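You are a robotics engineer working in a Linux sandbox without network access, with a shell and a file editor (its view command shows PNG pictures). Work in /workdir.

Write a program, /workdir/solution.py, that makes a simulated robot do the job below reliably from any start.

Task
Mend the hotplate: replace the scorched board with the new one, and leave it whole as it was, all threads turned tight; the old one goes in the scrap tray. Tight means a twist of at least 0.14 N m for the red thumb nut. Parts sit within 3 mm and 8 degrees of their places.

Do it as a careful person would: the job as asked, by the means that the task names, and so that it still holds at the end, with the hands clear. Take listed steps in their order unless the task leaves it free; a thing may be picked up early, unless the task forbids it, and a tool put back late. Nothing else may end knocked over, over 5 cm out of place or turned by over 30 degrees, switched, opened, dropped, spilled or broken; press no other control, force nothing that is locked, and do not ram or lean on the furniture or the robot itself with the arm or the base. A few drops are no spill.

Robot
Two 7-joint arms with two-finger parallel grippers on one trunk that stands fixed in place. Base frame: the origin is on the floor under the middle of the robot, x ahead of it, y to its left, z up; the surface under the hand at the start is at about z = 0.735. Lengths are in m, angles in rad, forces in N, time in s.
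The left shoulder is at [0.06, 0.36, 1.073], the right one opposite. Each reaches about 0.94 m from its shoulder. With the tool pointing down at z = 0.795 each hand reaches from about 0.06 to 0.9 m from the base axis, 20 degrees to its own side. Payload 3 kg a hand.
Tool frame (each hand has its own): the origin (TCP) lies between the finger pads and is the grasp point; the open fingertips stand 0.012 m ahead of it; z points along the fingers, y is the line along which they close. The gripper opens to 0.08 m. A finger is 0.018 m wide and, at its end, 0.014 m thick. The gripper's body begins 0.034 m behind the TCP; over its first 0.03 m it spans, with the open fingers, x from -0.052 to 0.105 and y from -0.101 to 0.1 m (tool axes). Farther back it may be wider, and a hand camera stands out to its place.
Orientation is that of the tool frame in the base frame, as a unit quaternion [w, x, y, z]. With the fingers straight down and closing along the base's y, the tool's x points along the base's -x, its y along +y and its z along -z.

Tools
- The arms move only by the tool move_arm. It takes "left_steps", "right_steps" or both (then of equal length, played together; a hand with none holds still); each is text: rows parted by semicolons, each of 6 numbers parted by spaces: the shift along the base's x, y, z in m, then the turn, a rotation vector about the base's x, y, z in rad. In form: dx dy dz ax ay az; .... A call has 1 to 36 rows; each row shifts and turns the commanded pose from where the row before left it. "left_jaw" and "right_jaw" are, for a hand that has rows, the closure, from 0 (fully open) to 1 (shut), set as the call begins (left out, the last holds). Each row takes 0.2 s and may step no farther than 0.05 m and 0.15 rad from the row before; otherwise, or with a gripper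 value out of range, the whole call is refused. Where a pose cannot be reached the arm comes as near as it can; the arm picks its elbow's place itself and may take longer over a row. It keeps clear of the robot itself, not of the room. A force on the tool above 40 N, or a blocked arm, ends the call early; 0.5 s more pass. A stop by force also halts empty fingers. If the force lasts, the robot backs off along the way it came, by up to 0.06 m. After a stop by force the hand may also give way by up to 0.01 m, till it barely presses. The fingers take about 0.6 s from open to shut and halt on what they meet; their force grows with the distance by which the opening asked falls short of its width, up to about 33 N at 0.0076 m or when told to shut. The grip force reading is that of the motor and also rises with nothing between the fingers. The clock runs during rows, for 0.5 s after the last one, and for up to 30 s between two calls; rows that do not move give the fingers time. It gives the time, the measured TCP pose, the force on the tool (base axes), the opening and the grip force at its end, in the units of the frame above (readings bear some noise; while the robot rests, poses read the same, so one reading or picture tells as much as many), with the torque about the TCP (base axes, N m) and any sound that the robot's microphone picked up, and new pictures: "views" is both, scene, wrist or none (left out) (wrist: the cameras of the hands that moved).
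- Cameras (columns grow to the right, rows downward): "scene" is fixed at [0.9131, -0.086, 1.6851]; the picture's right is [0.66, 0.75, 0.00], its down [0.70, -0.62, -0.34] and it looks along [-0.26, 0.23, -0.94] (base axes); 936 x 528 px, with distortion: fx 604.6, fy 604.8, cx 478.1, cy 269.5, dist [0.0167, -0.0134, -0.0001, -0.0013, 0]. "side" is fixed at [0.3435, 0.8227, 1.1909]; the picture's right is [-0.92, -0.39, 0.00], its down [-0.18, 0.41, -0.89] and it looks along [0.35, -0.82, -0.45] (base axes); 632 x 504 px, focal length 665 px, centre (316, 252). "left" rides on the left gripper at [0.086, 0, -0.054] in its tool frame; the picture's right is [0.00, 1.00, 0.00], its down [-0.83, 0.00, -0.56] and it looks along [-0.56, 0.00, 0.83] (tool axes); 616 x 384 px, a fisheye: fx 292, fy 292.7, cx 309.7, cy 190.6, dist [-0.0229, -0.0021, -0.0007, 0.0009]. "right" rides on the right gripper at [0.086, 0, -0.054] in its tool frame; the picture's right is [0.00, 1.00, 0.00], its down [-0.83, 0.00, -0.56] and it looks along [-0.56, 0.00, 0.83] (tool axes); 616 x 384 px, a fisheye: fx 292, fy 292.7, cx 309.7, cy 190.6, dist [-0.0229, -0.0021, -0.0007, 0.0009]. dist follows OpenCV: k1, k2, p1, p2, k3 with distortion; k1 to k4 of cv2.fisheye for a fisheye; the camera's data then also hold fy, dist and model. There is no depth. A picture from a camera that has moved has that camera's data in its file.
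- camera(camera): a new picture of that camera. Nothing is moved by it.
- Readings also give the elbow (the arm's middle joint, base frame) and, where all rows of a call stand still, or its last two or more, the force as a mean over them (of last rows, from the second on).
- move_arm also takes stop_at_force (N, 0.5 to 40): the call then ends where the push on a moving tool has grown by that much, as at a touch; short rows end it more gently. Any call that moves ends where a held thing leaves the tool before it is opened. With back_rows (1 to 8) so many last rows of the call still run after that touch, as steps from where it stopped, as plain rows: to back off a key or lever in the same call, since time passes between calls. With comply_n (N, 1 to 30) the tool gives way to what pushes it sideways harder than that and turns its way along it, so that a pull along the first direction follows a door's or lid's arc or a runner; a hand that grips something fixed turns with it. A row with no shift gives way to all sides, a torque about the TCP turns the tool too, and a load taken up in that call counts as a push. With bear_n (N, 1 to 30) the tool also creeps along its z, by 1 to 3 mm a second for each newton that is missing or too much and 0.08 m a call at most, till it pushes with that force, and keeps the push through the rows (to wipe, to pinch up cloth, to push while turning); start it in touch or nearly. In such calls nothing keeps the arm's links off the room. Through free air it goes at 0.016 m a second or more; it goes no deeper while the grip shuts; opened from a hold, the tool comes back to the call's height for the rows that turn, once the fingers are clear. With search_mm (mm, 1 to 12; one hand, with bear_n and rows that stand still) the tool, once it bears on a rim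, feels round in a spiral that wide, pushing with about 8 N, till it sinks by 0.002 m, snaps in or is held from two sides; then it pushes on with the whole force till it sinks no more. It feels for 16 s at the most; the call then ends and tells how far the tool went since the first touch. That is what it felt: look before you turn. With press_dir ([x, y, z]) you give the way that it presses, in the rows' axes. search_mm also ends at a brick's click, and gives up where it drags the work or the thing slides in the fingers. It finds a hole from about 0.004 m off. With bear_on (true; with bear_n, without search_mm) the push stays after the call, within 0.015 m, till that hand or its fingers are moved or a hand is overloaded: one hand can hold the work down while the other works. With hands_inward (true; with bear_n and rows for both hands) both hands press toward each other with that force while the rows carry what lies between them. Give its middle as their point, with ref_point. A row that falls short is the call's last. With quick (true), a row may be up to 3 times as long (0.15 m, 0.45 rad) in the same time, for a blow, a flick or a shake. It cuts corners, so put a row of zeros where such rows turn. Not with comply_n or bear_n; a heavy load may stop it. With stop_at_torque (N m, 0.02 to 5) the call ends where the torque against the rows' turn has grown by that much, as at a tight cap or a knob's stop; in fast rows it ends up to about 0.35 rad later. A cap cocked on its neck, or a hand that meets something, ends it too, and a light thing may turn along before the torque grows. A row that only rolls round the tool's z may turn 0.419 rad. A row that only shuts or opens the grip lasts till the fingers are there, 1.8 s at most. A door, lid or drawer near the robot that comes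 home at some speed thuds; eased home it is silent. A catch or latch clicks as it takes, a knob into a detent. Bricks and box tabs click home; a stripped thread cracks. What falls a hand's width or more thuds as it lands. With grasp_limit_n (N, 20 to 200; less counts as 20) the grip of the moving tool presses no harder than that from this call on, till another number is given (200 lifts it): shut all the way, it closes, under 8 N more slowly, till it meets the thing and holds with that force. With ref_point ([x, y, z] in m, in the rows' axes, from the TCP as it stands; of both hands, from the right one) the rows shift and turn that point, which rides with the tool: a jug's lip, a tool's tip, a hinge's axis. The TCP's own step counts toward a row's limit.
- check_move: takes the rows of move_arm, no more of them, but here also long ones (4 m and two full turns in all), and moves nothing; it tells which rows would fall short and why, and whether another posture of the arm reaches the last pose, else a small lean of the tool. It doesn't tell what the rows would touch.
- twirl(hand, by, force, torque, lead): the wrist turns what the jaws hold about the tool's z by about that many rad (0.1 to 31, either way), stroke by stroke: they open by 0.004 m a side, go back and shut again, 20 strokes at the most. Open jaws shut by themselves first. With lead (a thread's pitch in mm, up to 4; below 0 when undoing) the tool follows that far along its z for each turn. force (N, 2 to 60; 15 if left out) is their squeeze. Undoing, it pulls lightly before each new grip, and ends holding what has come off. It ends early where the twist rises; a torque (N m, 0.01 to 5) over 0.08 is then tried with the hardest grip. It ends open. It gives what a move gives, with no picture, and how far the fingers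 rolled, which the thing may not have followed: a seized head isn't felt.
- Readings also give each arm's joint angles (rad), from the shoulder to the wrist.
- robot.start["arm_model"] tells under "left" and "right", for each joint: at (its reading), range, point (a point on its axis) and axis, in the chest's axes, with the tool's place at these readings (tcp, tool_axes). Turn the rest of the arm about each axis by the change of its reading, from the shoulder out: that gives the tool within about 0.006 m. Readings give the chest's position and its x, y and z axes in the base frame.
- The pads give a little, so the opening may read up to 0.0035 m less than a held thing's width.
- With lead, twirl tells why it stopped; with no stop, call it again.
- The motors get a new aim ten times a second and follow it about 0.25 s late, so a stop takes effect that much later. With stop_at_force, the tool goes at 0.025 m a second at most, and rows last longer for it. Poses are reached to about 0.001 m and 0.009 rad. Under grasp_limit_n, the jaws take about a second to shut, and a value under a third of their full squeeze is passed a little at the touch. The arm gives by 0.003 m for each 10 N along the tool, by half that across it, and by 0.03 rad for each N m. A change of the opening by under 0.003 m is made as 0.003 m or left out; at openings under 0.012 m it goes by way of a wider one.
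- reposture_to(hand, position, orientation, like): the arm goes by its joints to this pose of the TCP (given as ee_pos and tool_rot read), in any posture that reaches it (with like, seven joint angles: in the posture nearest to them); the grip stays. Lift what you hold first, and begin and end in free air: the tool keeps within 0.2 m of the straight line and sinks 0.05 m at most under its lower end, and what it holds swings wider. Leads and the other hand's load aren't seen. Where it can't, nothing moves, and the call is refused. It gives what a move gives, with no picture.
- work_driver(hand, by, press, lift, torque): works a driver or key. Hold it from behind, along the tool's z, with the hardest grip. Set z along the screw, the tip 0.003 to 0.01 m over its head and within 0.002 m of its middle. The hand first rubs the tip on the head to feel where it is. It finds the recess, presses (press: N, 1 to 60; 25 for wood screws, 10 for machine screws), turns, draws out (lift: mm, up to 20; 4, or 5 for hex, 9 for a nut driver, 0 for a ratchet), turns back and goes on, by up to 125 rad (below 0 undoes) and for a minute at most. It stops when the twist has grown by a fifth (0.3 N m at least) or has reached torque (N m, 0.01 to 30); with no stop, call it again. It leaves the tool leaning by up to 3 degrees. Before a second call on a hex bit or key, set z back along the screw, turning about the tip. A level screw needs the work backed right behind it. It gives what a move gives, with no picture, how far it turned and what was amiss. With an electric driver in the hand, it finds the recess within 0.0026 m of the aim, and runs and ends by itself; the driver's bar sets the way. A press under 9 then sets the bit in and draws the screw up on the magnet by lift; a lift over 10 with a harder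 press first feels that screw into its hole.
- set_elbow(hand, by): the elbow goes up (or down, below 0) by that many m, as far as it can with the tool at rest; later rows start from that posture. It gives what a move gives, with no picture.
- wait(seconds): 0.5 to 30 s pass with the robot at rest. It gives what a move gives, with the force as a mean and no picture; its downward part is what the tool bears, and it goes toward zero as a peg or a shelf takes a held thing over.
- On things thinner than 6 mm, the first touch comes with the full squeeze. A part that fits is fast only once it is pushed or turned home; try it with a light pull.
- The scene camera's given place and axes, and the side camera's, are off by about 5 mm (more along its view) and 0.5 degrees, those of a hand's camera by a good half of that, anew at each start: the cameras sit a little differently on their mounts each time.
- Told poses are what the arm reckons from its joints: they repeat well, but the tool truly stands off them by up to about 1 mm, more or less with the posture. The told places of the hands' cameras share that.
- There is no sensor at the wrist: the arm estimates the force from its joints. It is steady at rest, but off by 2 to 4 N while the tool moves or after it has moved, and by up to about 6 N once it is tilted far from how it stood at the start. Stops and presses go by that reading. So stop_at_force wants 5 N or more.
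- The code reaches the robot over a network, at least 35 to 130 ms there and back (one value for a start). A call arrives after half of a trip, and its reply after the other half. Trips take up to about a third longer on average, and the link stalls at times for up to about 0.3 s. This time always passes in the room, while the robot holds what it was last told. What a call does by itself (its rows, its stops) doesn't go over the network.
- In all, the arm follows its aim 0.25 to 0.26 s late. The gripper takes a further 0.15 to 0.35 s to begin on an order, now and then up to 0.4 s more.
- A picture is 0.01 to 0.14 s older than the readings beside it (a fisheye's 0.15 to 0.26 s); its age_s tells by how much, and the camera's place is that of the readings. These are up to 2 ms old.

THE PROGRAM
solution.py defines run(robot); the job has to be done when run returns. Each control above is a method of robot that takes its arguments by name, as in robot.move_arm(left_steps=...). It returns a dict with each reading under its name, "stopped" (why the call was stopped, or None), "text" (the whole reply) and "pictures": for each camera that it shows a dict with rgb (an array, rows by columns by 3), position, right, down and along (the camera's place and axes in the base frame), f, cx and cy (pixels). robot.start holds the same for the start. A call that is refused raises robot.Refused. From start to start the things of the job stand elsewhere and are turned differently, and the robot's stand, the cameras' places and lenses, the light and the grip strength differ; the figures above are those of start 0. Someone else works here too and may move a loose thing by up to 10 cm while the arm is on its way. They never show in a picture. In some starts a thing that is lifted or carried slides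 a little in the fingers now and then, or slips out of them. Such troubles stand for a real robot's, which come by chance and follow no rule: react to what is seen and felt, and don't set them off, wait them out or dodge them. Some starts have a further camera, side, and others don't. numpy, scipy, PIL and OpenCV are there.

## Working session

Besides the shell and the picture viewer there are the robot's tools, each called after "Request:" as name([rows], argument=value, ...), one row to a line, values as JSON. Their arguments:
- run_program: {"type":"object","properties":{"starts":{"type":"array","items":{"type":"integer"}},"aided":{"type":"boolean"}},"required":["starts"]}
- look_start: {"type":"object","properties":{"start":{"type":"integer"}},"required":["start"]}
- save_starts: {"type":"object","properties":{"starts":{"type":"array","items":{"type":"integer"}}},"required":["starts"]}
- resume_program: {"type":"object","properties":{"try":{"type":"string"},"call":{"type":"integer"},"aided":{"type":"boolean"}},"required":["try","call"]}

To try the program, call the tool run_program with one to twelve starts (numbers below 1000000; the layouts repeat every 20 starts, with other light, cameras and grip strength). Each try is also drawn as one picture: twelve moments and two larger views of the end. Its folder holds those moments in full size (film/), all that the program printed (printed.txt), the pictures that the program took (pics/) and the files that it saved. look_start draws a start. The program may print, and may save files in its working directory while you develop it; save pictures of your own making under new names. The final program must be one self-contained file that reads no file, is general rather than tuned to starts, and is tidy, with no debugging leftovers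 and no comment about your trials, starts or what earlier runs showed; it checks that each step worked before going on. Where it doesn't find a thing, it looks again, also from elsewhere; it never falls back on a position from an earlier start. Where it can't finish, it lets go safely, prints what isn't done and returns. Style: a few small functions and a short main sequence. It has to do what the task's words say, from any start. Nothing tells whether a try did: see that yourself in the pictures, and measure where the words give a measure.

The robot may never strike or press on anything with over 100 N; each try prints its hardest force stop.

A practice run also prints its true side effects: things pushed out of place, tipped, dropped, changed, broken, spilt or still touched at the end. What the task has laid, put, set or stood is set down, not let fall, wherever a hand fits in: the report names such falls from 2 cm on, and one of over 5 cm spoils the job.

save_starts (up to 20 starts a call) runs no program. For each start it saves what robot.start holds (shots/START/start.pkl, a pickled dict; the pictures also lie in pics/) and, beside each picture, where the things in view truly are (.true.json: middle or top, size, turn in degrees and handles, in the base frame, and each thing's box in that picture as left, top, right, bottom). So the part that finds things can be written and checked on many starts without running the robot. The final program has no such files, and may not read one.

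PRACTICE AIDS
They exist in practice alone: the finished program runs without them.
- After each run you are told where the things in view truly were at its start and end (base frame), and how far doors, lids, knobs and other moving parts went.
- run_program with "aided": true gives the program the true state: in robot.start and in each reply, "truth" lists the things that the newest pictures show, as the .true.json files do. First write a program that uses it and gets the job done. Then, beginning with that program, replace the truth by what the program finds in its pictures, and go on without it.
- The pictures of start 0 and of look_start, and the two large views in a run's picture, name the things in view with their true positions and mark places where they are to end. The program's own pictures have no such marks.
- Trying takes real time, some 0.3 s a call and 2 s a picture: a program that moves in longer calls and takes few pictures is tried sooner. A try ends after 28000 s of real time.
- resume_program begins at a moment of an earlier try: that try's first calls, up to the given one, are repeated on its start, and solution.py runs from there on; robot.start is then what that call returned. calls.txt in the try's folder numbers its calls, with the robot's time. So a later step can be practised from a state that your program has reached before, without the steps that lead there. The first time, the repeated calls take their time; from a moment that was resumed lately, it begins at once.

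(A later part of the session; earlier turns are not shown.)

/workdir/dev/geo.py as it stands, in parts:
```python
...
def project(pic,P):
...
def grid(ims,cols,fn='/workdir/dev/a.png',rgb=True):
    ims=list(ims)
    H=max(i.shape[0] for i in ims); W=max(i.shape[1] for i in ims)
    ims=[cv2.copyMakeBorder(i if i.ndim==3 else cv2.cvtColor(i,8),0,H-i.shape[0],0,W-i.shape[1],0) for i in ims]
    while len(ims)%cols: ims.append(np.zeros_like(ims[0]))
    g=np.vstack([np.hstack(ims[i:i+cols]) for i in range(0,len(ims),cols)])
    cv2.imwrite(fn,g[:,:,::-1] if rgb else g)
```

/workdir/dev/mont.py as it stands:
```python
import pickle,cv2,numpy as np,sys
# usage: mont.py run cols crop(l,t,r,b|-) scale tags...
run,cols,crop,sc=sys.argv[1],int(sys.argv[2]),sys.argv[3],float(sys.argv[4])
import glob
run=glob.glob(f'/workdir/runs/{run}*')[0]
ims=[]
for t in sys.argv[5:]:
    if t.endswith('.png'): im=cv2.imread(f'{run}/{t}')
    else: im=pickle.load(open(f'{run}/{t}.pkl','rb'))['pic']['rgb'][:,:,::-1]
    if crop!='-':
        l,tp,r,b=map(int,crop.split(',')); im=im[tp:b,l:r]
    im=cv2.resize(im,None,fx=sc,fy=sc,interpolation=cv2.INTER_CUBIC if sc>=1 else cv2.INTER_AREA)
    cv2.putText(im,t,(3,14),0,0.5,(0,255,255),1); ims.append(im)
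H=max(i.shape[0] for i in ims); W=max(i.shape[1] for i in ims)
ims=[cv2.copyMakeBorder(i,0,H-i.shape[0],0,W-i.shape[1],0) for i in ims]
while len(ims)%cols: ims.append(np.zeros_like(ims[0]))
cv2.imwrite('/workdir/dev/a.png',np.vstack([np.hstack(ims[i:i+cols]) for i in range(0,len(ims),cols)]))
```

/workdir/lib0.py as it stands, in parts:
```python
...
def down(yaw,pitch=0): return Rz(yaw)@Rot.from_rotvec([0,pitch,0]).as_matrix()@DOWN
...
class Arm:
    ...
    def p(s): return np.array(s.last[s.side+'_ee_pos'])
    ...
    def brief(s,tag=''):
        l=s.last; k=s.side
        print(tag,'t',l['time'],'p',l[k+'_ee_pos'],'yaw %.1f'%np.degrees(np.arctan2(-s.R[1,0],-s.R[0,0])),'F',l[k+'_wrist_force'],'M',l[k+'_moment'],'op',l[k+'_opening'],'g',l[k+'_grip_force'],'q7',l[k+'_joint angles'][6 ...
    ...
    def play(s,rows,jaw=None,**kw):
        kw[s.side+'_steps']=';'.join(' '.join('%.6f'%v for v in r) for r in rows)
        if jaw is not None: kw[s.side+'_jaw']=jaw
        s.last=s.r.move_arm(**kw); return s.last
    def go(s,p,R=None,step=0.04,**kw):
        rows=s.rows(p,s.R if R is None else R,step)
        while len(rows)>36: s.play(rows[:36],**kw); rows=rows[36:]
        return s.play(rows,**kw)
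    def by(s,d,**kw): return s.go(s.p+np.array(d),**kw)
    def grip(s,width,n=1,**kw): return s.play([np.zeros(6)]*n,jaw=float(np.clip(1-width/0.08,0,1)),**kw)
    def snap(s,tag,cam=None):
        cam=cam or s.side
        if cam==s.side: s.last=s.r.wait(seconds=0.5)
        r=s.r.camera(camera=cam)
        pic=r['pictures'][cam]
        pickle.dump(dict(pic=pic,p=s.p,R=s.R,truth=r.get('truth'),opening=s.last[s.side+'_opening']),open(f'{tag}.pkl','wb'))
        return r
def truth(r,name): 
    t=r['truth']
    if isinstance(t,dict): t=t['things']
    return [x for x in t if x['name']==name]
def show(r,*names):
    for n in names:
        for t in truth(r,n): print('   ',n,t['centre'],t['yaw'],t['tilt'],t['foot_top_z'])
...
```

Request:
run_program(starts=[1,21], aided=true)

```text
start 1: the program ran to its end; ended at 275 s after 114 calls; force stops 0; side effects: none; picture: runs/005_start1/film.png
truly, at the start (base frame, m): hotplate middle [0.597, 0.086, 0.766], turned -96.0 degrees; new board middle [0.603, 0.334, 0.745], turned -106.0 degrees; air duct middle [0.544, 0.081, 0.756], turned -96.0 degrees; heating coil middle [0.599, 0.105, 0.78], turned -96.0 degrees; heat sensor middle [0.6, 0.116, 0.796], turned -96.0 degrees; red thumb nut middle [0.592, 0.034, 0.784], turned -96.0 degrees; red thumb nut middle [0.675, 0.15, 0.784], turned -96.0 degrees; red thumb nut middle [0.533, 0.164, 0.784], turned -96.0 degrees; scorched board middle [0.546, 0.061, 0.753], turned -96.0 degrees; scrap top [0.597, -0.194, 0.739], turned -107.0 degrees; scrap tray middle [0.597, -0.194, 0.746], turned -107.0 degrees; soldering gun plug middle [0.768, -0.075, 0.773], turned -99.0 degrees; power strip switch middle [0.799, -0.08, 0.765], turned to 12.0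 degrees (shut -12.0, open 12.0); timer knob middle [0.565, -0.426, 0.747], turned -90.0 degrees; white gear middle [0.645, -0.425, 0.745], turned -90.0 degrees; soldering gun cord middle [0.829, -0.071, 0.758]
truly, at the end (base frame, m): hotplate middle [0.596, 0.086, 0.766], turned -96.0 degrees; new board middle [0.603, 0.334, 0.745], turned -106.0 degrees; air duct middle [0.544, 0.081, 0.756], turned -96.0 degrees; heating coil middle [0.598, 0.105, 0.78], turned -96.0 degrees; heat sensor middle [0.599, 0.116, 0.796], turned -96.0 degrees; red thumb nut middle [0.52, 0.42, 0.741], turned 82.0 degrees; red thumb nut middle [0.52, 0.34, 0.741], turned 75.0 degrees; red thumb nut middle [0.52, 0.26, 0.741], turned 81.0 degrees; scorched board middle [0.546, 0.061, 0.753], turned -96.0 degrees; scrap top [0.597, -0.194, 0.739], turned -107.0 degrees; soldering gun plug middle [0.768, -0.075, 0.773], turned -99.0 degrees; scrap tray middle [0.597, -0.194, 0.746], turned -107.0 degrees; power strip switch middle [0.799, -0.08, 0.765], turned to 12.0 degrees (shut -12.0, open 12.0); soldering gun cord middle [0.829, -0.071, 0.758]; red clip lead middle [0.917, 0.128, 0.75]; power strip middle [0.847, -0.087, 0.748], turned -99.0 degrees
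truly, parts that move: power strip switch turns from -12 (shut) to 12 (open) degrees: 12 at the start, 12 to 12 on the way, 12 at the end
06 g 44.7 q7 1.744 | None | []
    red thumb nut [0.592, 0.035, 0.784] -95.0 0 [0.778, 0.79]
    red thumb nut [0.674, 0.151, 0.818] 174.0 0 [0.812, 0.824]
    red thumb nut [0.52, 0.26, 0.741] 81.0 0 [0.735, 0.747]
    hotplate [0.597, 0.087, 0.766] -95.0 0 [0.735, 0.797]
set t 180.3 p [0.5198, 0.3404, 0.75] yaw -6.1 F [-0.7, 0.2, 0.8] M [-0.12, 0.11, 0.0] op 0.0206 g 44.9 q7 -0.183 | stopped in row 8 (left hand): the force on the tool changed by as much as was asked; the c | []
wound t 188.8 p [0.593, 0.0353, 0.83] yaw 136.7 F [-1.4, -0.4, 0.0] M [0.11, -0.18, 0.09] op 0.0355 g 0.1 q7 -2.951 | None | []
fwd t 259.1 p [0.5916, 0.035, 0.7982] yaw 80.8 F [-0.8, -0.1, 3.1] M [0.07, -0.04, 0.03] op 0.0209 g 45.0 q7 1.728 | None | []
[0.881, 0.67, -0.337, 1.909, 0.36, 0.618, 1.728]
lift t 261.1 p [0.5913, 0.0351, 0.8273] yaw 80.4 F [-0.1, -0.2, -1.1] M [0.07, 0.08, 0.02] op 0.0209 g 44.7 q7 1.817 | None | []
    red thumb nut [0.591, 0.035, 0.818] 168.0 0 [0.812, 0.824]
    red thumb nut [0.52, 0.34, 0.741] 75.0 0 [0.735, 0.747]
    red thumb nut [0.52, 0.26, 0.741] 81.0 0 [0.735, 0.747]
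    hotplate [0.596, 0.086, 0.766] -96.0 0 [0.735, 0.797]
set t 268.1 p [0.5197, 0.4206, 0.7504] yaw -6.1 F [-0.1, 0.9, 1.9] M [-0.05, 0.03, -0.02] op 0.0209 g 45.1 q7 -0.332 | stopped in row 7 (left hand): the force on the tool changed by as much as was asked; the c | []
    heat sensor [0.599, 0.116, 0.796] -96.0 0 [0.789, 0.802]
    heating coil [0.598, 0.105, 0.78] -96.0 0 [0.771, 0.789]
    red thumb nut [0.52, 0.42, 0.741] 82.0 0 [0.735, 0.747]
    red thumb nut [0.52, 0.34, 0.741] 75.0 0 [0.735, 0.747]
    red thumb nut [0.52, 0.26, 0.741] 81.0 0 [0.735, 0.747]
real 437.9524838924408
.
.
.
.
.
.
.
.
.
.
.
.
.
.
.
.
.
.
.
.
.
.
.
.
.
.
.
.
.
.
.
.
.
.
.
.
.
.
.
.
.
.
.
.
.
.
.
.
.
.
.
.
.
.
.
.
.
.
.
.
.
.
.
.
.
.
.
.
.
.
.
.
.
.
.
.
.
.
.
.
.
.
.
.
.
.
.
.
.
.
.
.
.
.
.
.
.
.
.
.
.
.
.
.
.
.
.
.
.
.
.
.
.
.
.
.
.
.
.
.
.
.
.
.
.
.
.
.
.
.
.
.
.
.
.
.
.
.
.
.
.
.
.
.
.
.
.
.
.
.
.
.
.
.
.
.
.
.
.
.
.
.
.
.
.
.
.
.
.
.
.
.
.
.
.
.
.
.
.
.
.
.
.
.
.
.
.
.
.
.
.
.
.
.
.
.
.
.
.
.
.
.
.
.
.
.
.
.
.
.
.
.
.
.
.
.
.
.
.
.
.
.
.
.
.
.
.
.
.
.
.
.
.
.
.
.
.
.
.
.
.
.
.
.
.
.
.
.
.
.
.
.
.
.
.
.
.
.
.
.
.
.
.
.
.
.
.
.
.
.
.
.
.
.
.
.
.
.
.
.
.
.
.
.
.
.
.
.
.
.
.
.
.
.
.
.
.
.
.
.
.
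.
.
.
.
.
.
.
.
.
.
.
.
.
.
.
.
.
.
.
.
.
.
.
.
.
.
.
.
.
.
.
.
.
.
.
.
.
.
.
.
.
.
.
.
.
.
.
.
.
.
.
.
.
.
.
.
.
.
.
.
.
.
.
.
.
.
.
.
.
.
.
.
.
.
.
.
.
.
.
.
.
.
.
.
.
.
.
.
.
.
.
.
.
.
.
.
.
.
.

start 21: the program ran to its end; ended at 282 s after 114 calls; force stops 0; side effects: none; picture: runs/005_start21/film.png
truly, at the start (base frame, m): hotplate middle [0.597, 0.086, 0.766], turned -96.0 degrees; new board middle [0.603, 0.334, 0.745], turned -106.0 degrees; air duct middle [0.544, 0.081, 0.756], turned -96.0 degrees; heating coil middle [0.599, 0.105, 0.78], turned -96.0 degrees; heat sensor middle [0.6, 0.116, 0.796], turned -96.0 degrees; red thumb nut middle [0.592, 0.034, 0.784], turned -96.0 degrees; red thumb nut middle [0.675, 0.15, 0.784], turned -96.0 degrees; red thumb nut middle [0.533, 0.164, 0.784], turned -96.0 degrees; scorched board middle [0.546, 0.061, 0.753], turned -96.0 degrees; scrap top [0.597, -0.194, 0.739], turned -107.0 degrees; scrap tray middle [0.597, -0.194, 0.746], turned -107.0 degrees; timer knob middle [0.565, -0.426, 0.747], turned -90.0 degrees; white gear middle [0.645, -0.425, 0.745], turned -90.0 degrees; black box capacitor middle [0.535, 0.62, 0.751], turned -90.0 degrees; soldering gun plug middle [0.768, -0.075, 0.773], turned -99.0 degrees; contact block middle [0.532, -0.495, 0.753], turned -90.0 degrees
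truly, at the end (base frame, m): hotplate middle [0.597, 0.087, 0.766], turned -96.0 degrees; new board middle [0.603, 0.334, 0.745], turned -106.0 degrees; air duct middle [0.543, 0.081, 0.756], turned -96.0 degrees; heating coil middle [0.598, 0.106, 0.78], turned -96.0 degrees; heat sensor middle [0.6, 0.117, 0.796], turned -96.0 degrees; red thumb nut middle [0.521, 0.42, 0.741], turned 82.0 degrees; red thumb nut middle [0.52, 0.34, 0.741], turned 75.0 degrees; red thumb nut middle [0.521, 0.259, 0.741], turned 80.0 degrees; scorched board middle [0.546, 0.062, 0.753], turned -96.0 degrees; scrap top [0.597, -0.194, 0.739], turned -107.0 degrees; soldering gun plug middle [0.768, -0.075, 0.773], turned -99.0 degrees; power strip switch middle [0.799, -0.08, 0.765], turned to 12.0 degrees (shut -12.0, open 12.0); soldering gun cord middle [0.829, -0.071, 0.758]; scrap tray middle [0.597, -0.194, 0.746], turned -107.0 degrees; red clip lead middle [0.917, 0.128, 0.75]; black clip lead middle [0.919, 0.142, 0.752]
truly, parts that move: power strip switch turns from -12 (shut) to 12 (open) degrees: 12 at the start, 12 to 12 on the way, 12 at the end
 1.723 | None | []
    red thumb nut [0.592, 0.035, 0.784] -96.0 0 [0.778, 0.79]
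    red thumb nut [0.674, 0.151, 0.818] 175.0 0 [0.812, 0.824]
    red thumb nut [0.521, 0.259, 0.741] 80.0 0 [0.735, 0.747]
    hotplate [0.597, 0.087, 0.766] -96.0 0 [0.735, 0.797]
set t 183.9 p [0.5199, 0.3404, 0.7501] yaw -5.8 F [0.4, -0.7, -0.3] M [0.09, 0.23, -0.14] op 0.0205 g 45.0 q7 -0.255 | stopped in row 7 (left hand): the force on the tool changed by as much as was asked; the c | []
wound t 192.6 p [0.5921, 0.0339, 0.8303] yaw 137.9 F [-0.1, -0.7, -0.7] M [0.05, 0.09, -0.11] op 0.0357 g 0.1 q7 -2.958 | None | []
fwd t 264.4 p [0.5922, 0.0356, 0.7973] yaw 82.5 F [0.8, 0.3, 1.8] M [-0.06, 0.08, -0.11] op 0.0208 g 44.6 q7 1.705 | None | []
[0.951, 0.691, -0.412, 1.902, 0.44, 0.639, 1.705]
lift t 266.3 p [0.5914, 0.0352, 0.8268] yaw 82.3 F [-0.1, 0.4, -1.5] M [0.11, 0.1, -0.22] op 0.0208 g 44.6 q7 1.724 | None | []
    red thumb nut [0.591, 0.035, 0.818] 170.0 0 [0.812, 0.824]
    red thumb nut [0.52, 0.34, 0.741] 75.0 0 [0.735, 0.747]
    red thumb nut [0.521, 0.259, 0.741] 80.0 0 [0.735, 0.747]
    hotplate [0.597, 0.087, 0.766] -96.0 0 [0.735, 0.797]
set t 274.0 p [0.5203, 0.4203, 0.7495] yaw -5.8 F [0.1, -0.8, -0.2] M [0.16, 0.17, 0.09] op 0.0208 g 44.9 q7 -0.506 | stopped in row 8 (left hand): the force on the tool changed by as much as was asked; the c | []
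    heat sensor [0.6, 0.117, 0.796] -96.0 0 [0.789, 0.802]
    heating coil [0.598, 0.106, 0.78] -96.0 0 [0.771, 0.789]
    red thumb nut [0.521, 0.42, 0.741] 82.0 0 [0.735, 0.747]
    red thumb nut [0.52, 0.34, 0.741] 75.0 0 [0.735, 0.747]
    red thumb nut [0.521, 0.259, 0.741] 80.0 0 [0.735, 0.747]
real 447.1763105392456
.
.
.
.
.
.
.
.
.
.
.
.
.
.
.
.
.
.
.
.
.
.
.
.
.
.
.
.
.
.
.
.
.
.
.
.
.
.
.
.
.
.
.
.
.
.
.
.
.
.
.
.
.
.
.
.
.
.
.
.
.
.
.
.
.
.
.
.
.
.
.
.
.
.
.
.
.
.
.
.
.
.
.
.
.
.
.
.
.
.
.
.
.
.
.
.
.
.
.
.
.
.
.
.
.
.
.
.
.
.
.
.
.
.
.
.
.
.
.
.
.
.
.
.
.
.
.
.
.
.
.
.
.
.
.
.
.
.
.
.
.
.
.
.
.
.
.
.
.
.
.
.
.
.
.
.
.
.
.
.
.
.
.
.
.
.
.
.
.
.
.
.
.
.
.
.
.
.
.
.
.
.
.
.
.
.
.
.
.
.
.
.
.
.
.
.
.
.
.
.
.
.
.
.
.
.
.
.
.
.
.
.
.
.
.
.
.
.
.
.
.
.
.
.
.
.
.
.
.
.
.
.
.
.
.
.
.
.
.
.
.
.
.
.
.
.
.
.
.
.
.
.
.
.
.
.
.
.
.
.
.
.
.
.
.
.
.
.
.
.
.
.
.
.
.
.
.
.
.
.
.
.
.
.
.
.
.
.
.
.
.
.
.
.
.
.
.
.
.
.
.
.
.
.
.
.
.
.
.
.
.
.
.
.
.
.
.
.
.
.
.
.
.
.
.
.
.
.
.
.
.
.
.
.
.
.
.
.
.
.
.
.
.
.
.
.
.
.
.
.
.
.
.
.
.
.
.
.
.
.
.
.
.
.
.
.
.
.
.
.
.
.
.
.
.
.
.
.
.
.
.
.
.
.
.
.
.
.
.
.
.
.
.
.
.
.
.
.
.
.
```

```bash
cd /workdir; grep -v '^\.$' runs/005*/printed.txt | cut -c1-230; tail -1 runs/005*/calls.txt; grep real runs/006*/printed.txt
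```

```text
runs/005_start1/printed.txt:wound t 5.8 p [0.5333, 0.1642, 0.83] yaw 139.5 F [-0.5, 0.5, 0.9] M [-0.09, 0.11, -0.04] op 0.0364 g 0.0 q7 -2.974 | None | []
runs/005_start1/printed.txt:err [-1.2 -1.5  0.3]
runs/005_start1/printed.txt:err [0.8 1.  0.2]
runs/005_start1/printed.txt:err [ 0.3 -0.1  0.5]
runs/005_start1/printed.txt:err [-1.   0.4 -0.9]
runs/005_start1/printed.txt:fwd t 13.9 p [0.5336, 0.1646, 0.7936] yaw 84.0 F [1.0, 1.5, 1.2] M [0.18, -0.07, 0.02] op 0.0209 g 44.8 q7 1.66 | None | []
runs/005_start1/printed.txt:[0.686, 0.443, -0.257, 2.33, 0.279, 0.394, 1.66]
runs/005_start1/printed.txt:back t 18.4 p [0.5334, 0.1645, 0.7938] yaw 139.5 F [0.7, 0.1, 0.8] M [0.06, 0.11, 0.01] op 0.032 g 0.0 q7 -2.897 | None | []
runs/005_start1/printed.txt:fwd t 22.8 p [0.5332, 0.1645, 0.7943] yaw 83.7 F [0.0, 2.5, 1.2] M [0.23, 0.02, 0.05] op 0.0206 g 45.3 q7 1.663 | None | []
runs/005_start1/printed.txt:[0.667, 0.438, -0.241, 2.332, 0.262, 0.396, 1.663]
runs/005_start1/printed.txt:back t 26.9 p [0.5327, 0.1636, 0.7952] yaw 139.3 F [-0.8, 0.0, 0.5] M [0.01, 0.06, 0.0] op 0.0315 g 0.0 q7 -2.889 | None | []
runs/005_start1/printed.txt:fwd t 32.0 p [0.5335, 0.164, 0.7956] yaw 83.7 F [0.1, -0.8, -2.7] M [-0.01, -0.01, 0.04] op 0.0206 g 45.4 q7 1.676 | None | []
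runs/005_start1/printed.txt:[0.648, 0.433, -0.223, 2.332, 0.246, 0.398, 1.676]
runs/005_start1/printed.txt:back t 36.0 p [0.533, 0.1641, 0.7975] yaw 139.5 F [-0.7, 0.1, -0.2] M [0.1, 0.07, 0.0] op 0.0315 g 0.1 q7 -2.909 | None | []
runs/005_start1/printed.txt:fwd t 41.3 p [0.5333, 0.1643, 0.7987] yaw 83.4 F [-1.5, 1.0, 3.5] M [0.0, -0.04, 0.08] op 0.0202 g 44.8 q7 1.672 | None | []
runs/005_start1/printed.txt:[0.663, 0.428, -0.239, 2.334, 0.244, 0.407, 1.672]
runs/005_start1/printed.txt:back t 45.5 p [0.5333, 0.1636, 0.7983] yaw 139.3 F [-0.3, 0.4, -0.5] M [0.08, -0.01, -0.01] op 0.0323 g 0.2 q7 -2.901 | None | []
runs/005_start1/printed.txt:fwd t 50.6 p [0.5333, 0.1644, 0.798] yaw 83.5 F [-1.3, -0.6, -2.6] M [0.04, 0.0, -0.01] op 0.0206 g 44.9 q7 1.682 | None | []
runs/005_start1/printed.txt:[0.649, 0.426, -0.227, 2.335, 0.236, 0.4, 1.682]
runs/005_start1/printed.txt:back t 55.5 p [0.5332, 0.1637, 0.7987] yaw 140.1 F [-0.6, 0.8, 0.9] M [0.03, -0.07, 0.07] op 0.0316 g 0.0 q7 -2.904 | None | []
runs/005_start1/printed.txt:fwd t 59.7 p [0.5333, 0.164, 0.8] yaw 84.0 F [-3.2, 1.8, -3.1] M [0.07, 0.07, 0.0] op 0.0204 g 44.9 q7 1.681 | None | []
runs/005_start1/printed.txt:[0.658, 0.422, -0.234, 2.334, 0.25, 0.408, 1.681]
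runs/005_start1/printed.txt:back t 64.2 p [0.5335, 0.1636, 0.8001] yaw 139.9 F [-0.6, 0.5, 0.3] M [-0.03, 0.11, -0.01] op 0.0325 g 0.0 q7 -2.904 | None | []
runs/005_start1/printed.txt:fwd t 68.7 p [0.5341, 0.1641, 0.8009] yaw 83.7 F [-0.5, 2.7, -2.4] M [0.07, -0.06, 0.01] op 0.0206 g 44.9 q7 1.686 | None | []
runs/005_start1/printed.txt:[0.646, 0.421, -0.225, 2.334, 0.232, 0.41, 1.686]
runs/005_start1/printed.txt:back t 73.0 p [0.5333, 0.1642, 0.8016] yaw 139.8 F [-0.1, -0.7, -0.1] M [0.16, -0.04, 0.06] op 0.0325 g 0.0 q7 -2.902 | None | []
runs/005_start1/printed.txt:fwd t 77.3 p [0.5336, 0.164, 0.8028] yaw 83.5 F [-1.0, 0.6, 0.6] M [-0.01, -0.13, -0.01] op 0.0206 g 45.5 q7 1.689 | None | []
runs/005_start1/printed.txt:[0.639, 0.412, -0.218, 2.339, 0.223, 0.403, 1.689]
runs/005_start1/printed.txt:lift t 79.1 p [0.5335, 0.1637, 0.8332] yaw 83.4 F [0.3, 0.5, -0.1] M [-0.04, -0.01, 0.03] op 0.0206 g 44.2 q7 1.721 | None | []
runs/005_start1/printed.txt:    red thumb nut [0.592, 0.034, 0.784] -96.0 0 [0.778, 0.79]
runs/005_start1/printed.txt:    red thumb nut [0.675, 0.15, 0.784] -96.0 0 [0.778, 0.79]
runs/005_start1/printed.txt:    red thumb nut [0.534, 0.164, 0.82] 171.0 0 [0.814, 0.826]
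runs/005_start1/printed.txt:    hotplate [0.597, 0.086, 0.766] -96.0 0 [0.735, 0.797]
runs/005_start1/printed.txt:set t 85.7 p [0.5199, 0.26, 0.7541] yaw -5.5 F [0.0, -0.4, 0.9] M [0.05, 0.1, 0.08] op 0.0206 g 45.9 q7 0.089 | stopped in row 5 (left hand): the force on the tool changed by as much as was asked; the c
runs/005_start1/printed.txt:wound t 93.2 p [0.6756, 0.1493, 0.83] yaw 148.7 F [-0.6, -0.1, 0.5] M [-0.03, -0.12, -0.03] op 0.0355 g 0.0 q7 -2.972 | None | []
runs/005_start1/printed.txt:pre t 132.8 p [0.6748, 0.1507, 0.7953] yaw 149.3 F [0.7, 0.5, 0.9] M [0.02, 0.03, 0.02] op 0.0206 g 44.9 q7 -2.941 | None | []
runs/005_start1/printed.txt:pull t 134.9 p [0.6748, 0.1508, 0.7954] yaw 149.3 F [0.0, 0.9, -1.1] M [-0.14, 0.07, 0.02] op 0.0206 g 45.1 q7 -2.943 | None | []
runs/005_start1/printed.txt:pull t 136.2 p [0.6749, 0.1507, 0.797] yaw 149.3 F [-0.6, -0.4, -2.5] M [-0.05, 0.01, 0.01] op 0.0206 g 44.8 q7 -2.944 | None | []
runs/005_start1/printed.txt:pull t 137.6 p [0.6749, 0.1506, 0.7973] yaw 149.3 F [-0.2, 0.2, -2.3] M [-0.07, 0.0, 0.03] op 0.0206 g 44.4 q7 -2.943 | None | []
runs/005_start1/printed.txt:    hotplate [0.597, 0.087, 0.767] -96.0 1 [0.735, 0.799]
runs/005_start1/printed.txt:fwd t 171.3 p [0.6746, 0.1512, 0.7979] yaw 93.1 F [-0.9, 0.3, 1.3] M [0.07, -0.03, -0.1] op 0.0206 g 45.1 q7 1.733 | None | []
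runs/005_start1/printed.txt:[0.641, 0.73, -0.332, 1.796, 0.353, 0.674, 1.733]
runs/005_start1/printed.txt:lift t 173.1 p [0.6743, 0.1509, 0.8272] yaw 92.8 F [-0.6, 0.3, 0.1] M [0.05, 0.02, -0.09] op 0.0206 g 44.7 q7 1.744 | None | []
runs/005_start1/printed.txt:    red thumb nut [0.592, 0.035, 0.784] -95.0 0 [0.778, 0.79]
runs/005_start1/printed.txt:    red thumb nut [0.674, 0.151, 0.818] 174.0 0 [0.812, 0.824]
runs/005_start1/printed.txt:    red thumb nut [0.52, 0.26, 0.741] 81.0 0 [0.735, 0.747]
runs/005_start1/printed.txt:    hotplate [0.597, 0.087, 0.766] -95.0 0 [0.735, 0.797]
runs/005_start1/printed.txt:set t 180.3 p [0.5198, 0.3404, 0.75] yaw -6.1 F [-0.7, 0.2, 0.8] M [-0.12, 0.11, 0.0] op 0.0206 g 44.9 q7 -0.183 | stopped in row 8 (left hand): the force on the tool changed by as much as was asked; th
runs/005_start1/printed.txt:wound t 188.8 p [0.593, 0.0353, 0.83] yaw 136.7 F [-1.4, -0.4, 0.0] M [0.11, -0.18, 0.09] op 0.0355 g 0.1 q7 -2.951 | None | []
runs/005_start1/printed.txt:fwd t 259.1 p [0.5916, 0.035, 0.7982] yaw 80.8 F [-0.8, -0.1, 3.1] M [0.07, -0.04, 0.03] op 0.0209 g 45.0 q7 1.728 | None | []
runs/005_start1/printed.txt:[0.881, 0.67, -0.337, 1.909, 0.36, 0.618, 1.728]
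runs/005_start1/printed.txt:lift t 261.1 p [0.5913, 0.0351, 0.8273] yaw 80.4 F [-0.1, -0.2, -1.1] M [0.07, 0.08, 0.02] op 0.0209 g 44.7 q7 1.817 | None | []
runs/005_start1/printed.txt:    red thumb nut [0.591, 0.035, 0.818] 168.0 0 [0.812, 0.824]
runs/005_start1/printed.txt:    red thumb nut [0.52, 0.34, 0.741] 75.0 0 [0.735, 0.747]
runs/005_start1/printed.txt:    red thumb nut [0.52, 0.26, 0.741] 81.0 0 [0.735, 0.747]
runs/005_start1/printed.txt:    hotplate [0.596, 0.086, 0.766] -96.0 0 [0.735, 0.797]
runs/005_start1/printed.txt:set t 268.1 p [0.5197, 0.4206, 0.7504] yaw -6.1 F [-0.1, 0.9, 1.9] M [-0.05, 0.03, -0.02] op 0.0209 g 45.1 q7 -0.332 | stopped in row 7 (left hand): the force on the tool changed by as much as was asked
runs/005_start1/printed.txt:    heat sensor [0.599, 0.116, 0.796] -96.0 0 [0.789, 0.802]
runs/005_start1/printed.txt:    heating coil [0.598, 0.105, 0.78] -96.0 0 [0.771, 0.789]
runs/005_start1/printed.txt:    red thumb nut [0.52, 0.42, 0.741] 82.0 0 [0.735, 0.747]
runs/005_start1/printed.txt:    red thumb nut [0.52, 0.34, 0.741] 75.0 0 [0.735, 0.747]
runs/005_start1/printed.txt:    red thumb nut [0.52, 0.26, 0.741] 81.0 0 [0.735, 0.747]
runs/005_start1/printed.txt:real 437.9524838924408
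runs/005_start1/printed.txt:
runs/005_start21/printed.txt:wound t 6.0 p [0.5335, 0.1631, 0.8303] yaw 140.3 F [0.4, -0.1, -0.1] M [-0.02, 0.22, 0.02] op 0.036 g 0.0 q7 -2.967 | None | []
runs/005_start21/printed.txt:err [-0.9  0.1 -0.5]
runs/005_start21/printed.txt:err [0.2 0.9 0.3]
runs/005_start21/printed.txt:err [-0.6 -0.6  0.1]
runs/005_start21/printed.txt:err [ 0.5 -0.1  0.3]
runs/005_start21/printed.txt:fwd t 14.7 p [0.5329, 0.1647, 0.7924] yaw 84.9 F [0.8, 3.5, -0.6] M [-0.1, 0.23, -0.02] op 0.0208 g 44.7 q7 1.656 | None | []
runs/005_start21/printed.txt:[0.705, 0.447, -0.272, 2.332, 0.305, 0.393, 1.656]
runs/005_start21/printed.txt:back t 18.8 p [0.5331, 0.1642, 0.7937] yaw 140.5 F [-0.5, 1.1, 0.9] M [-0.02, 0.08, -0.15] op 0.0319 g 0.1 q7 -2.887 | None | []
runs/005_start21/printed.txt:fwd t 23.3 p [0.5333, 0.1647, 0.7936] yaw 85.1 F [-1.5, 1.1, -0.4] M [0.3, -0.12, -0.06] op 0.0208 g 45.3 q7 1.677 | None | []
runs/005_start21/printed.txt:[0.688, 0.442, -0.26, 2.332, 0.278, 0.393, 1.677]
runs/005_start21/printed.txt:back t 27.5 p [0.5325, 0.1641, 0.7948] yaw 140.2 F [0.2, -0.6, -0.4] M [0.17, 0.19, -0.08] op 0.0316 g 0.1 q7 -2.894 | None | []
runs/005_start21/printed.txt:fwd t 31.9 p [0.5332, 0.1645, 0.7955] yaw 84.7 F [-0.9, -0.1, 0.2] M [0.13, 0.18, -0.01] op 0.0205 g 45.3 q7 1.669 | None | []
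runs/005_start21/printed.txt:[0.681, 0.436, -0.253, 2.334, 0.283, 0.394, 1.669]
runs/005_start21/printed.txt:back t 36.2 p [0.5329, 0.1646, 0.7961] yaw 140.4 F [0.6, 0.4, -1.0] M [0.13, 0.02, -0.1] op 0.0316 g 0.1 q7 -2.899 | None | []
runs/005_start21/printed.txt:fwd t 40.5 p [0.5331, 0.1647, 0.7969] yaw 84.7 F [-1.1, 3.3, 0.8] M [-0.03, 0.18, -0.03] op 0.0205 g 45.4 q7 1.677 | None | []
runs/005_start21/printed.txt:[0.688, 0.435, -0.26, 2.332, 0.272, 0.405, 1.677]
runs/005_start21/printed.txt:back t 44.8 p [0.5328, 0.1634, 0.797] yaw 140.2 F [0.1, 0.0, -0.2] M [-0.04, 0.24, -0.1] op 0.0316 g 0.1 q7 -2.892 | None | []
runs/005_start21/printed.txt:fwd t 50.0 p [0.5329, 0.1645, 0.7979] yaw 84.5 F [-0.1, -0.2, -0.9] M [-0.03, 0.17, -0.05] op 0.0205 g 45.2 q7 1.681 | None | []
runs/005_start21/printed.txt:[0.667, 0.428, -0.243, 2.337, 0.26, 0.398, 1.681]
runs/005_start21/printed.txt:back t 54.2 p [0.533, 0.1633, 0.7996] yaw 140.2 F [0.3, -0.9, -0.9] M [0.1, 0.2, -0.1] op 0.0316 g 0.0 q7 -2.909 | None | []
runs/005_start21/printed.txt:fwd t 58.6 p [0.5334, 0.1647, 0.8002] yaw 84.6 F [0.3, 0.0, -3.1] M [0.04, 0.18, 0.07] op 0.0201 g 44.9 q7 1.684 | None | []
runs/005_start21/printed.txt:[0.675, 0.424, -0.251, 2.335, 0.258, 0.407, 1.684]
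runs/005_start21/printed.txt:back t 63.0 p [0.5329, 0.164, 0.8005] yaw 140.5 F [0.1, -0.5, -0.1] M [0.14, 0.11, -0.08] op 0.0322 g 0.0 q7 -2.915 | None | []
runs/005_start21/printed.txt:fwd t 67.4 p [0.533, 0.1643, 0.8017] yaw 84.4 F [0.2, 0.8, -0.3] M [-0.01, 0.13, -0.24] op 0.0205 g 44.8 q7 1.681 | None | []
runs/005_start21/printed.txt:[0.677, 0.419, -0.251, 2.339, 0.26, 0.405, 1.681]
runs/005_start21/printed.txt:back t 72.5 p [0.5326, 0.1636, 0.8011] yaw 140.5 F [-0.1, -0.9, 0.1] M [0.07, 0.11, -0.06] op 0.0325 g 0.0 q7 -2.901 | None | []
runs/005_start21/printed.txt:fwd t 76.9 p [0.533, 0.1641, 0.8028] yaw 84.6 F [-1.2, 0.4, -0.8] M [-0.07, 0.02, -0.07] op 0.0205 g 44.5 q7 1.693 | None | []
runs/005_start21/printed.txt:[0.663, 0.415, -0.239, 2.339, 0.246, 0.41, 1.693]
runs/005_start21/printed.txt:lift t 78.8 p [0.5328, 0.1639, 0.8324] yaw 84.4 F [-0.5, 0.0, -0.1] M [0.11, 0.06, -0.25] op 0.0205 g 44.5 q7 1.726 | None | []
runs/005_start21/printed.txt:    red thumb nut [0.591, 0.035, 0.784] -96.0 0 [0.778, 0.79]
runs/005_start21/printed.txt:    red thumb nut [0.674, 0.15, 0.784] -96.0 0 [0.778, 0.79]
runs/005_start21/printed.txt:    red thumb nut [0.533, 0.165, 0.82] 171.0 0 [0.814, 0.826]
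runs/005_start21/printed.txt:    hotplate [0.596, 0.087, 0.766] -96.0 0 [0.735, 0.797]
runs/005_start21/printed.txt:set t 86.0 p [0.5202, 0.2596, 0.7536] yaw -6.0 F [-0.5, 0.3, 0.4] M [-0.15, 0.02, -0.19] op 0.0205 g 45.3 q7 0.04 | stopped in row 6 (left hand): the force on the tool changed by as much as was asked; 
runs/005_start21/printed.txt:wound t 94.2 p [0.6739, 0.149, 0.8302] yaw 150.3 F [0.7, -0.1, 0.7] M [0.03, 0.22, -0.09] op 0.0357 g 0.0 q7 -2.971 | None | []
runs/005_start21/printed.txt:pre t 133.8 p [0.6745, 0.1506, 0.7958] yaw 151.0 F [0.9, -0.3, -0.6] M [0.13, 0.27, -0.16] op 0.0208 g 45.4 q7 -2.941 | None | []
runs/005_start21/printed.txt:pull t 136.0 p [0.6744, 0.1507, 0.7959] yaw 150.9 F [0.8, -1.2, -2.9] M [0.06, 0.26, -0.17] op 0.0208 g 44.9 q7 -2.941 | None | []
runs/005_start21/printed.txt:pull t 137.4 p [0.6743, 0.1507, 0.7963] yaw 150.9 F [0.1, -1.0, -3.1] M [0.03, 0.26, -0.18] op 0.0208 g 45.0 q7 -2.943 | None | []
runs/005_start21/printed.txt:pull t 138.9 p [0.674, 0.1506, 0.7978] yaw 150.9 F [-0.5, -2.0, -3.5] M [0.23, 0.2, -0.28] op 0.0205 g 44.9 q7 -2.941 | None | []
runs/005_start21/printed.txt:    hotplate [0.596, 0.087, 0.767] -96.0 1 [0.735, 0.799]
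runs/005_start21/printed.txt:fwd t 174.5 p [0.6745, 0.1511, 0.7979] yaw 94.6 F [0.2, -0.5, -0.4] M [0.03, 0.06, 0.01] op 0.0205 g 44.9 q7 1.71 | None | []
runs/005_start21/printed.txt:[0.693, 0.744, -0.391, 1.791, 0.429, 0.691, 1.71]
runs/005_start21/printed.txt:lift t 176.3 p [0.6742, 0.1512, 0.8274] yaw 94.5 F [-0.3, -0.8, -0.9] M [0.05, 0.15, -0.25] op 0.0205 g 44.7 q7 1.723 | None | []
runs/005_start21/printed.txt:    red thumb nut [0.592, 0.035, 0.784] -96.0 0 [0.778, 0.79]
runs/005_start21/printed.txt:    red thumb nut [0.674, 0.151, 0.818] 175.0 0 [0.812, 0.824]
runs/005_start21/printed.txt:    red thumb nut [0.521, 0.259, 0.741] 80.0 0 [0.735, 0.747]
runs/005_start21/printed.txt:    hotplate [0.597, 0.087, 0.766] -96.0 0 [0.735, 0.797]
runs/005_start21/printed.txt:set t 183.9 p [0.5199, 0.3404, 0.7501] yaw -5.8 F [0.4, -0.7, -0.3] M [0.09, 0.23, -0.14] op 0.0205 g 45.0 q7 -0.255 | stopped in row 7 (left hand): the force on the tool changed by as much as was aske
runs/005_start21/printed.txt:wound t 192.6 p [0.5921, 0.0339, 0.8303] yaw 137.9 F [-0.1, -0.7, -0.7] M [0.05, 0.09, -0.11] op 0.0357 g 0.1 q7 -2.958 | None | []
runs/005_start21/printed.txt:fwd t 264.4 p [0.5922, 0.0356, 0.7973] yaw 82.5 F [0.8, 0.3, 1.8] M [-0.06, 0.08, -0.11] op 0.0208 g 44.6 q7 1.705 | None | []
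runs/005_start21/printed.txt:[0.951, 0.691, -0.412, 1.902, 0.44, 0.639, 1.705]
runs/005_start21/printed.txt:lift t 266.3 p [0.5914, 0.0352, 0.8268] yaw 82.3 F [-0.1, 0.4, -1.5] M [0.11, 0.1, -0.22] op 0.0208 g 44.6 q7 1.724 | None | []
runs/005_start21/printed.txt:    red thumb nut [0.591, 0.035, 0.818] 170.0 0 [0.812, 0.824]
runs/005_start21/printed.txt:    red thumb nut [0.52, 0.34, 0.741] 75.0 0 [0.735, 0.747]
runs/005_start21/printed.txt:    red thumb nut [0.521, 0.259, 0.741] 80.0 0 [0.735, 0.747]
runs/005_start21/printed.txt:    hotplate [0.597, 0.087, 0.766] -96.0 0 [0.735, 0.797]
runs/005_start21/printed.txt:set t 274.0 p [0.5203, 0.4203, 0.7495] yaw -5.8 F [0.1, -0.8, -0.2] M [0.16, 0.17, 0.09] op 0.0208 g 44.9 q7 -0.506 | stopped in row 8 (left hand): the force on the tool changed by as much as was asked
runs/005_start21/printed.txt:    heat sensor [0.6, 0.117, 0.796] -96.0 0 [0.789, 0.802]
runs/005_start21/printed.txt:    heating coil [0.598, 0.106, 0.78] -96.0 0 [0.771, 0.789]
runs/005_start21/printed.txt:    red thumb nut [0.521, 0.42, 0.741] 82.0 0 [0.735, 0.747]
runs/005_start21/printed.txt:    red thumb nut [0.52, 0.34, 0.741] 75.0 0 [0.735, 0.747]
runs/005_start21/printed.txt:    red thumb nut [0.521, 0.259, 0.741] 80.0 0 [0.735, 0.747]
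runs/005_start21/printed.txt:real 447.1763105392456
runs/005_start21/printed.txt:tail: option used in invalid context -- 1
grep: runs/006*/printed.txt: No such file or directory
```

```bash
cd /workdir
cat > solution.py <<'E'
import sys,time; sys.path.insert(0,'/workdir')
from lib0 import *
def run(robot):
    A=Arm(robot,'left'); log=open('log.txt','w'); sys.stdout=log
    r=A.snap('tmp')
    h=truth(r,'hotplate')[0]; yaw=np.radians(h['yaw']+90)
    s=np.array(truth(r,'heat sensor')[0]['centre'])
    for ax in (0,1):
        p0=A.p.copy(); out=[]
        for i in range(8):
            d=np.zeros(6); d[ax]=0.0003 if i<5 else -0.0003
            A.play([d]); out.append(np.round((A.p-p0)*1000,1).tolist())
        print(out)
    A.go(np.r_[s[:2],0.83],down(yaw)); A.go(np.r_[s[:2],0.803]); A.grip(0); A.brief('sensor')
    A.by([0,0,0.03],stop_at_force=8); A.brief('up'); r=A.snap('s1'); show(r,'heat sensor','heating coil'); A.snap('s1s','side')
    A.by([0,0.05,0.0]); A.snap('s2'); A.by([0,-0.05,0]); 
    A.by([0,0,-0.035],stop_at_force=5); A.brief('down'); A.grip(0.055,2); show(A.snap('tmp'),'heat sensor')
    A.go(np.r_[s[:2],0.7915]); A.grip(0); A.brief('hub'); A.snap('h0')
    A.by([0,0,0.05],stop_at_force=8); A.brief('up'); r=A.snap('h1'); show(r,'heat sensor','heating coil'); A.snap('h1s','side')
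    A.by([0,0,0.04]); A.snap('h2'); A.snap('h2s','side')
    A.go([0.74,0.36,0.88]); A.go([0.74,0.36,0.79]); A.by([0,0,-0.04],stop_at_force=5); A.brief('set'); A.grip(0.055,2); A.by([0,0,0.07]); r=A.snap('h3');  show(r,'heat sensor','heating coil')
    d=np.array(truth(robot.camera(camera='scene'),'air duct')[0]['centre'])
    A.go(np.r_[d[:2]+[0.03,0],0.86]); A.snap('d0'); A.go(np.r_[d[:2],0.80]); A.snap('d1'); A.snap('d1s','side')
    A.go(np.r_[d[:2],0.80],down(yaw+np.pi/2)); A.snap('d2'); A.go(np.r_[d[:2],0.80],down(yaw)); A.go(np.r_[d[:2],0.80],down(yaw-np.pi/2)); A.snap('d3')
    log.flush()
E
```

```text
(no output)
```

Request:
resume_program(try="005_start1", call=113, aided=true)

```text
start 1: the program ran to its end; ended at 340 s after 67 calls; force stops 0; side effects: none; picture: runs/006_start1/film.png
truly, at the start (base frame, m): hotplate middle [0.597, 0.086, 0.766], turned -96.0 degrees; new board middle [0.603, 0.334, 0.745], turned -106.0 degrees; air duct middle [0.544, 0.081, 0.756], turned -96.0 degrees; heating coil middle [0.599, 0.105, 0.78], turned -96.0 degrees; heat sensor middle [0.6, 0.116, 0.796], turned -96.0 degrees; red thumb nut middle [0.592, 0.034, 0.784], turned -96.0 degrees; red thumb nut middle [0.675, 0.15, 0.784], turned -96.0 degrees; red thumb nut middle [0.533, 0.164, 0.784], turned -96.0 degrees; scorched board middle [0.546, 0.061, 0.753], turned -96.0 degrees; scrap top [0.597, -0.194, 0.739], turned -107.0 degrees; scrap tray middle [0.597, -0.194, 0.746], turned -107.0 degrees; soldering gun plug middle [0.768, -0.075, 0.773], turned -99.0 degrees; power strip switch middle [0.799, -0.08, 0.765], turned to 12.0 degrees (shut -12.0, open 12.0); timer knob middle [0.565, -0.426, 0.747], turned -90.0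 degrees; white gear middle [0.645, -0.425, 0.745], turned -90.0 degrees; soldering gun cord middle [0.829, -0.071, 0.758]
truly, at the end (base frame, m): hotplate middle [0.596, 0.086, 0.766], turned -96.0 degrees; new board middle [0.603, 0.334, 0.745], turned -106.0 degrees; air duct middle [0.544, 0.081, 0.756], turned -96.0 degrees; heating coil middle [0.74, 0.349, 0.745], turned -95.0 degrees; heat sensor middle [0.741, 0.36, 0.76], turned -96.0 degrees; red thumb nut middle [0.52, 0.42, 0.741], turned 82.0 degrees; red thumb nut middle [0.52, 0.34, 0.741], turned 75.0 degrees; red thumb nut middle [0.52, 0.26, 0.741], turned 81.0 degrees; scorched board middle [0.546, 0.061, 0.753], turned -96.0 degrees; scrap top [0.597, -0.194, 0.739], turned -107.0 degrees; soldering gun plug middle [0.768, -0.075, 0.773], turned -99.0 degrees; scrap tray middle [0.597, -0.194, 0.746], turned -107.0 degrees; power strip switch middle [0.799, -0.08, 0.765], turned to 12.0 degrees (shut -12.0, open 12.0); soldering gun cord middle [0.829, -0.071, 0.758]; power strip middle [0.847, -0.087, 0.748], turned -99.0 degrees; red multimeter probe middle [0.92, 0.065, 0.739], turned 70.0 degrees
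truly, parts that move: power strip switch turns from -12 (shut) to 12 (open) degrees: 12 at the start, 12 to 12 on the way, 12 at the end; long nose pliers handle turns from 0 (shut) to 32 (open) degrees: 0 at the start, 0 to 0 on the way, 0 at the end
```

```bash
cd /workdir; cut -c1-200 runs/006*/log.txt; python3 - <<'E'
import sys; sys.path.insert(0,'dev')
from geo import *
def L(t,run='006_start1'): return pickle.load(open(f'runs/{run}/{t}.pkl','rb'))['pic']
def around(pic,P,h,size=400):
    u=project(pic,P); M=np.array([[size/2/h,0,size/2-u[0]*size/2/h],[0,size/2/h,size/2-u[1]*size/2/h]])
    return cv2.warpAffine(pic['rgb'],M,(size,size),flags=cv2.INTER_CUBIC)
grid([around(L('s1s'),[0.6,0.116,0.805],50),around(L('s1'),[0.6,0.116,0.805],90),around(L('s2'),[0.6,0.116,0.79],60),
around(L('h1s'),[0.6,0.116,0.805],90),around(L('h0'),[0.6,0.116,0.79],190),around(L('h1'),[0.6,0.116,0.83],190)],3)
E
```

```text
[[0.0, 0.0, 0.0], [0.9, -0.3, -1.0], [0.7, -0.2, -0.5], [1.8, -0.4, -0.5], [1.7, -0.4, -0.6], [1.8, -0.4, -0.5], [1.8, -0.4, -0.6], [0.8, -0.3, -0.3]]
[[0.0, 0.0, -0.1], [0.3, 1.3, -0.2], [0.2, 1.2, -0.2], [0.2, 1.2, -0.2], [0.2, 1.2, -0.2], [0.2, 1.2, -0.2], [0.2, 1.2, -0.2], [0.2, 1.2, -0.2]]
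sensor t 292.0 p [0.5988, 0.1163, 0.8028] yaw -5.8 F [0.6, 1.3, -0.8] M [-0.02, 0.05, 0.11] op 0.023 g 45.6 q7 0.356 | None | []
up t 293.7 p [0.5982, 0.1163, 0.8327] yaw -5.8 F [-0.6, 0.2, -0.5] M [0.06, 0.02, -0.02] op 0.023 g 43.9 q7 0.353 | None | ['heard: pop']
    heat sensor [0.599, 0.116, 0.826] -96.0 0 [0.819, 0.832]
    heating coil [0.598, 0.105, 0.78] -95.0 0 [0.771, 0.789]
down t 299.8 p [0.5987, 0.1163, 0.8076] yaw -5.8 F [-0.6, -0.7, 0.3] M [0.1, 0.06, 0.06] op 0.023 g 45.0 q7 0.354 | stopped in row 1 (left hand): the force on the tool changed by as much as was asked;
    heat sensor [0.599, 0.116, 0.797] -96.0 0 [0.791, 0.804]
hub t 305.0 p [0.5993, 0.116, 0.7916] yaw -5.8 F [1.2, 0.4, -0.1] M [0.06, 0.08, 0.04] op 0.0337 g 45.1 q7 0.358 | None | []
up t 308.7 p [0.5988, 0.1159, 0.8409] yaw -5.8 F [-0.7, 0.2, -2.8] M [0.01, -0.13, 0.06] op 0.0337 g 44.6 q7 0.353 | None | []
    heat sensor [0.599, 0.116, 0.845] -96.0 0 [0.838, 0.852]
    heating coil [0.598, 0.104, 0.83] -95.0 0 [0.82, 0.839]
set t 317.6 p [0.7412, 0.3602, 0.7565] yaw -6.0 F [-0.3, -0.9, 0.5] M [0.09, -0.02, 0.0] op 0.0337 g 44.7 q7 -0.117 | stopped in row 2 (left hand): the force on the tool changed by as much as was aske
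    heat sensor [0.741, 0.36, 0.76] -96.0 1 [0.754, 0.767]
    heating coil [0.74, 0.349, 0.745] -95.0 1 [0.734, 0.755]
```

View /workdir/dev/a.png

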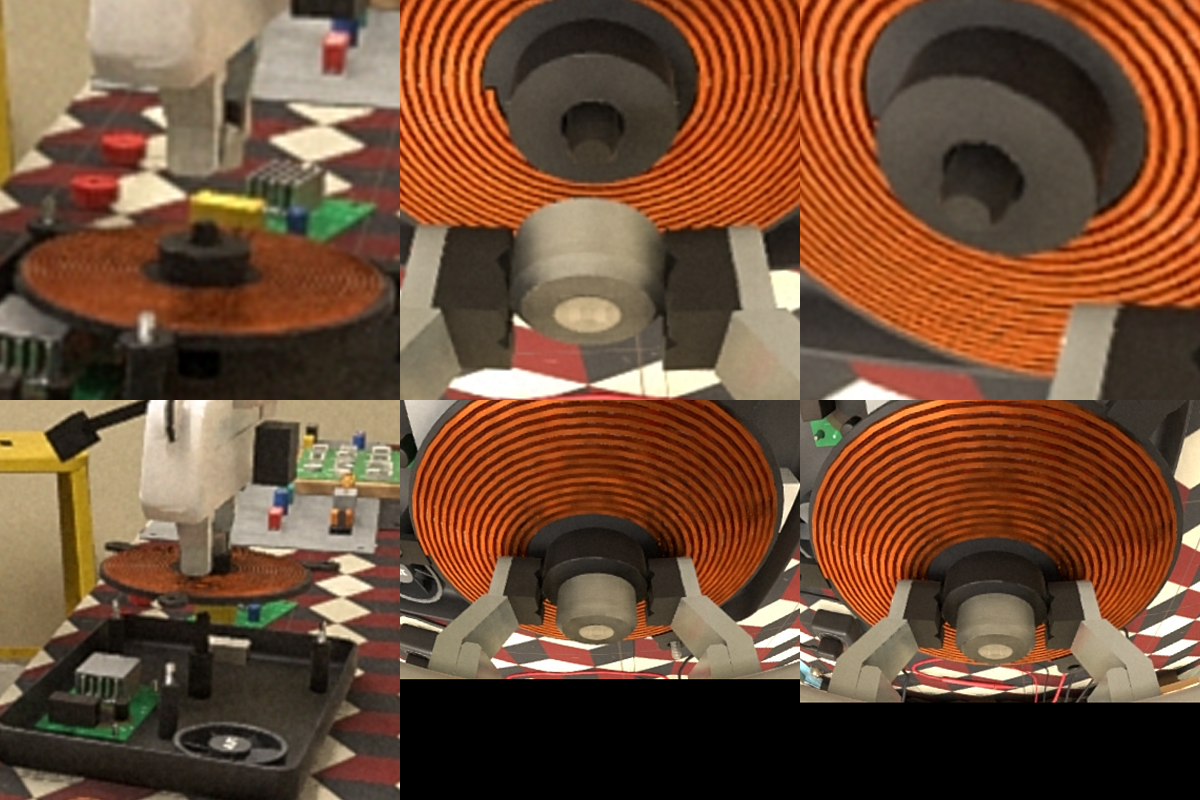

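```bash
cd /workdir
cat >> dev/geo.py <<'E'
import glob
def LP(run,t): return pickle.load(open(glob.glob(f'/workdir/runs/{run}*')[0]+f'/{t}.pkl','rb'))
def L(run,t): return LP(run,t)['pic']
def around(pic,P,h,size=400,gain=1):
    u=project(pic,P); M=np.array([[size/2/h,0,size/2-u[0]*size/2/h],[0,size/2/h,size/2-u[1]*size/2/h]])
    im=cv2.warpAffine(pic['rgb'],M,(size,size),flags=cv2.INTER_CUBIC)
    return (255*(im/255.)**(1/gain)).astype(np.uint8)
E
python3 dev/mont.py 006 2 - 1 h3 d0 d1 d2 d3 h2
```

```text
(no output)
```

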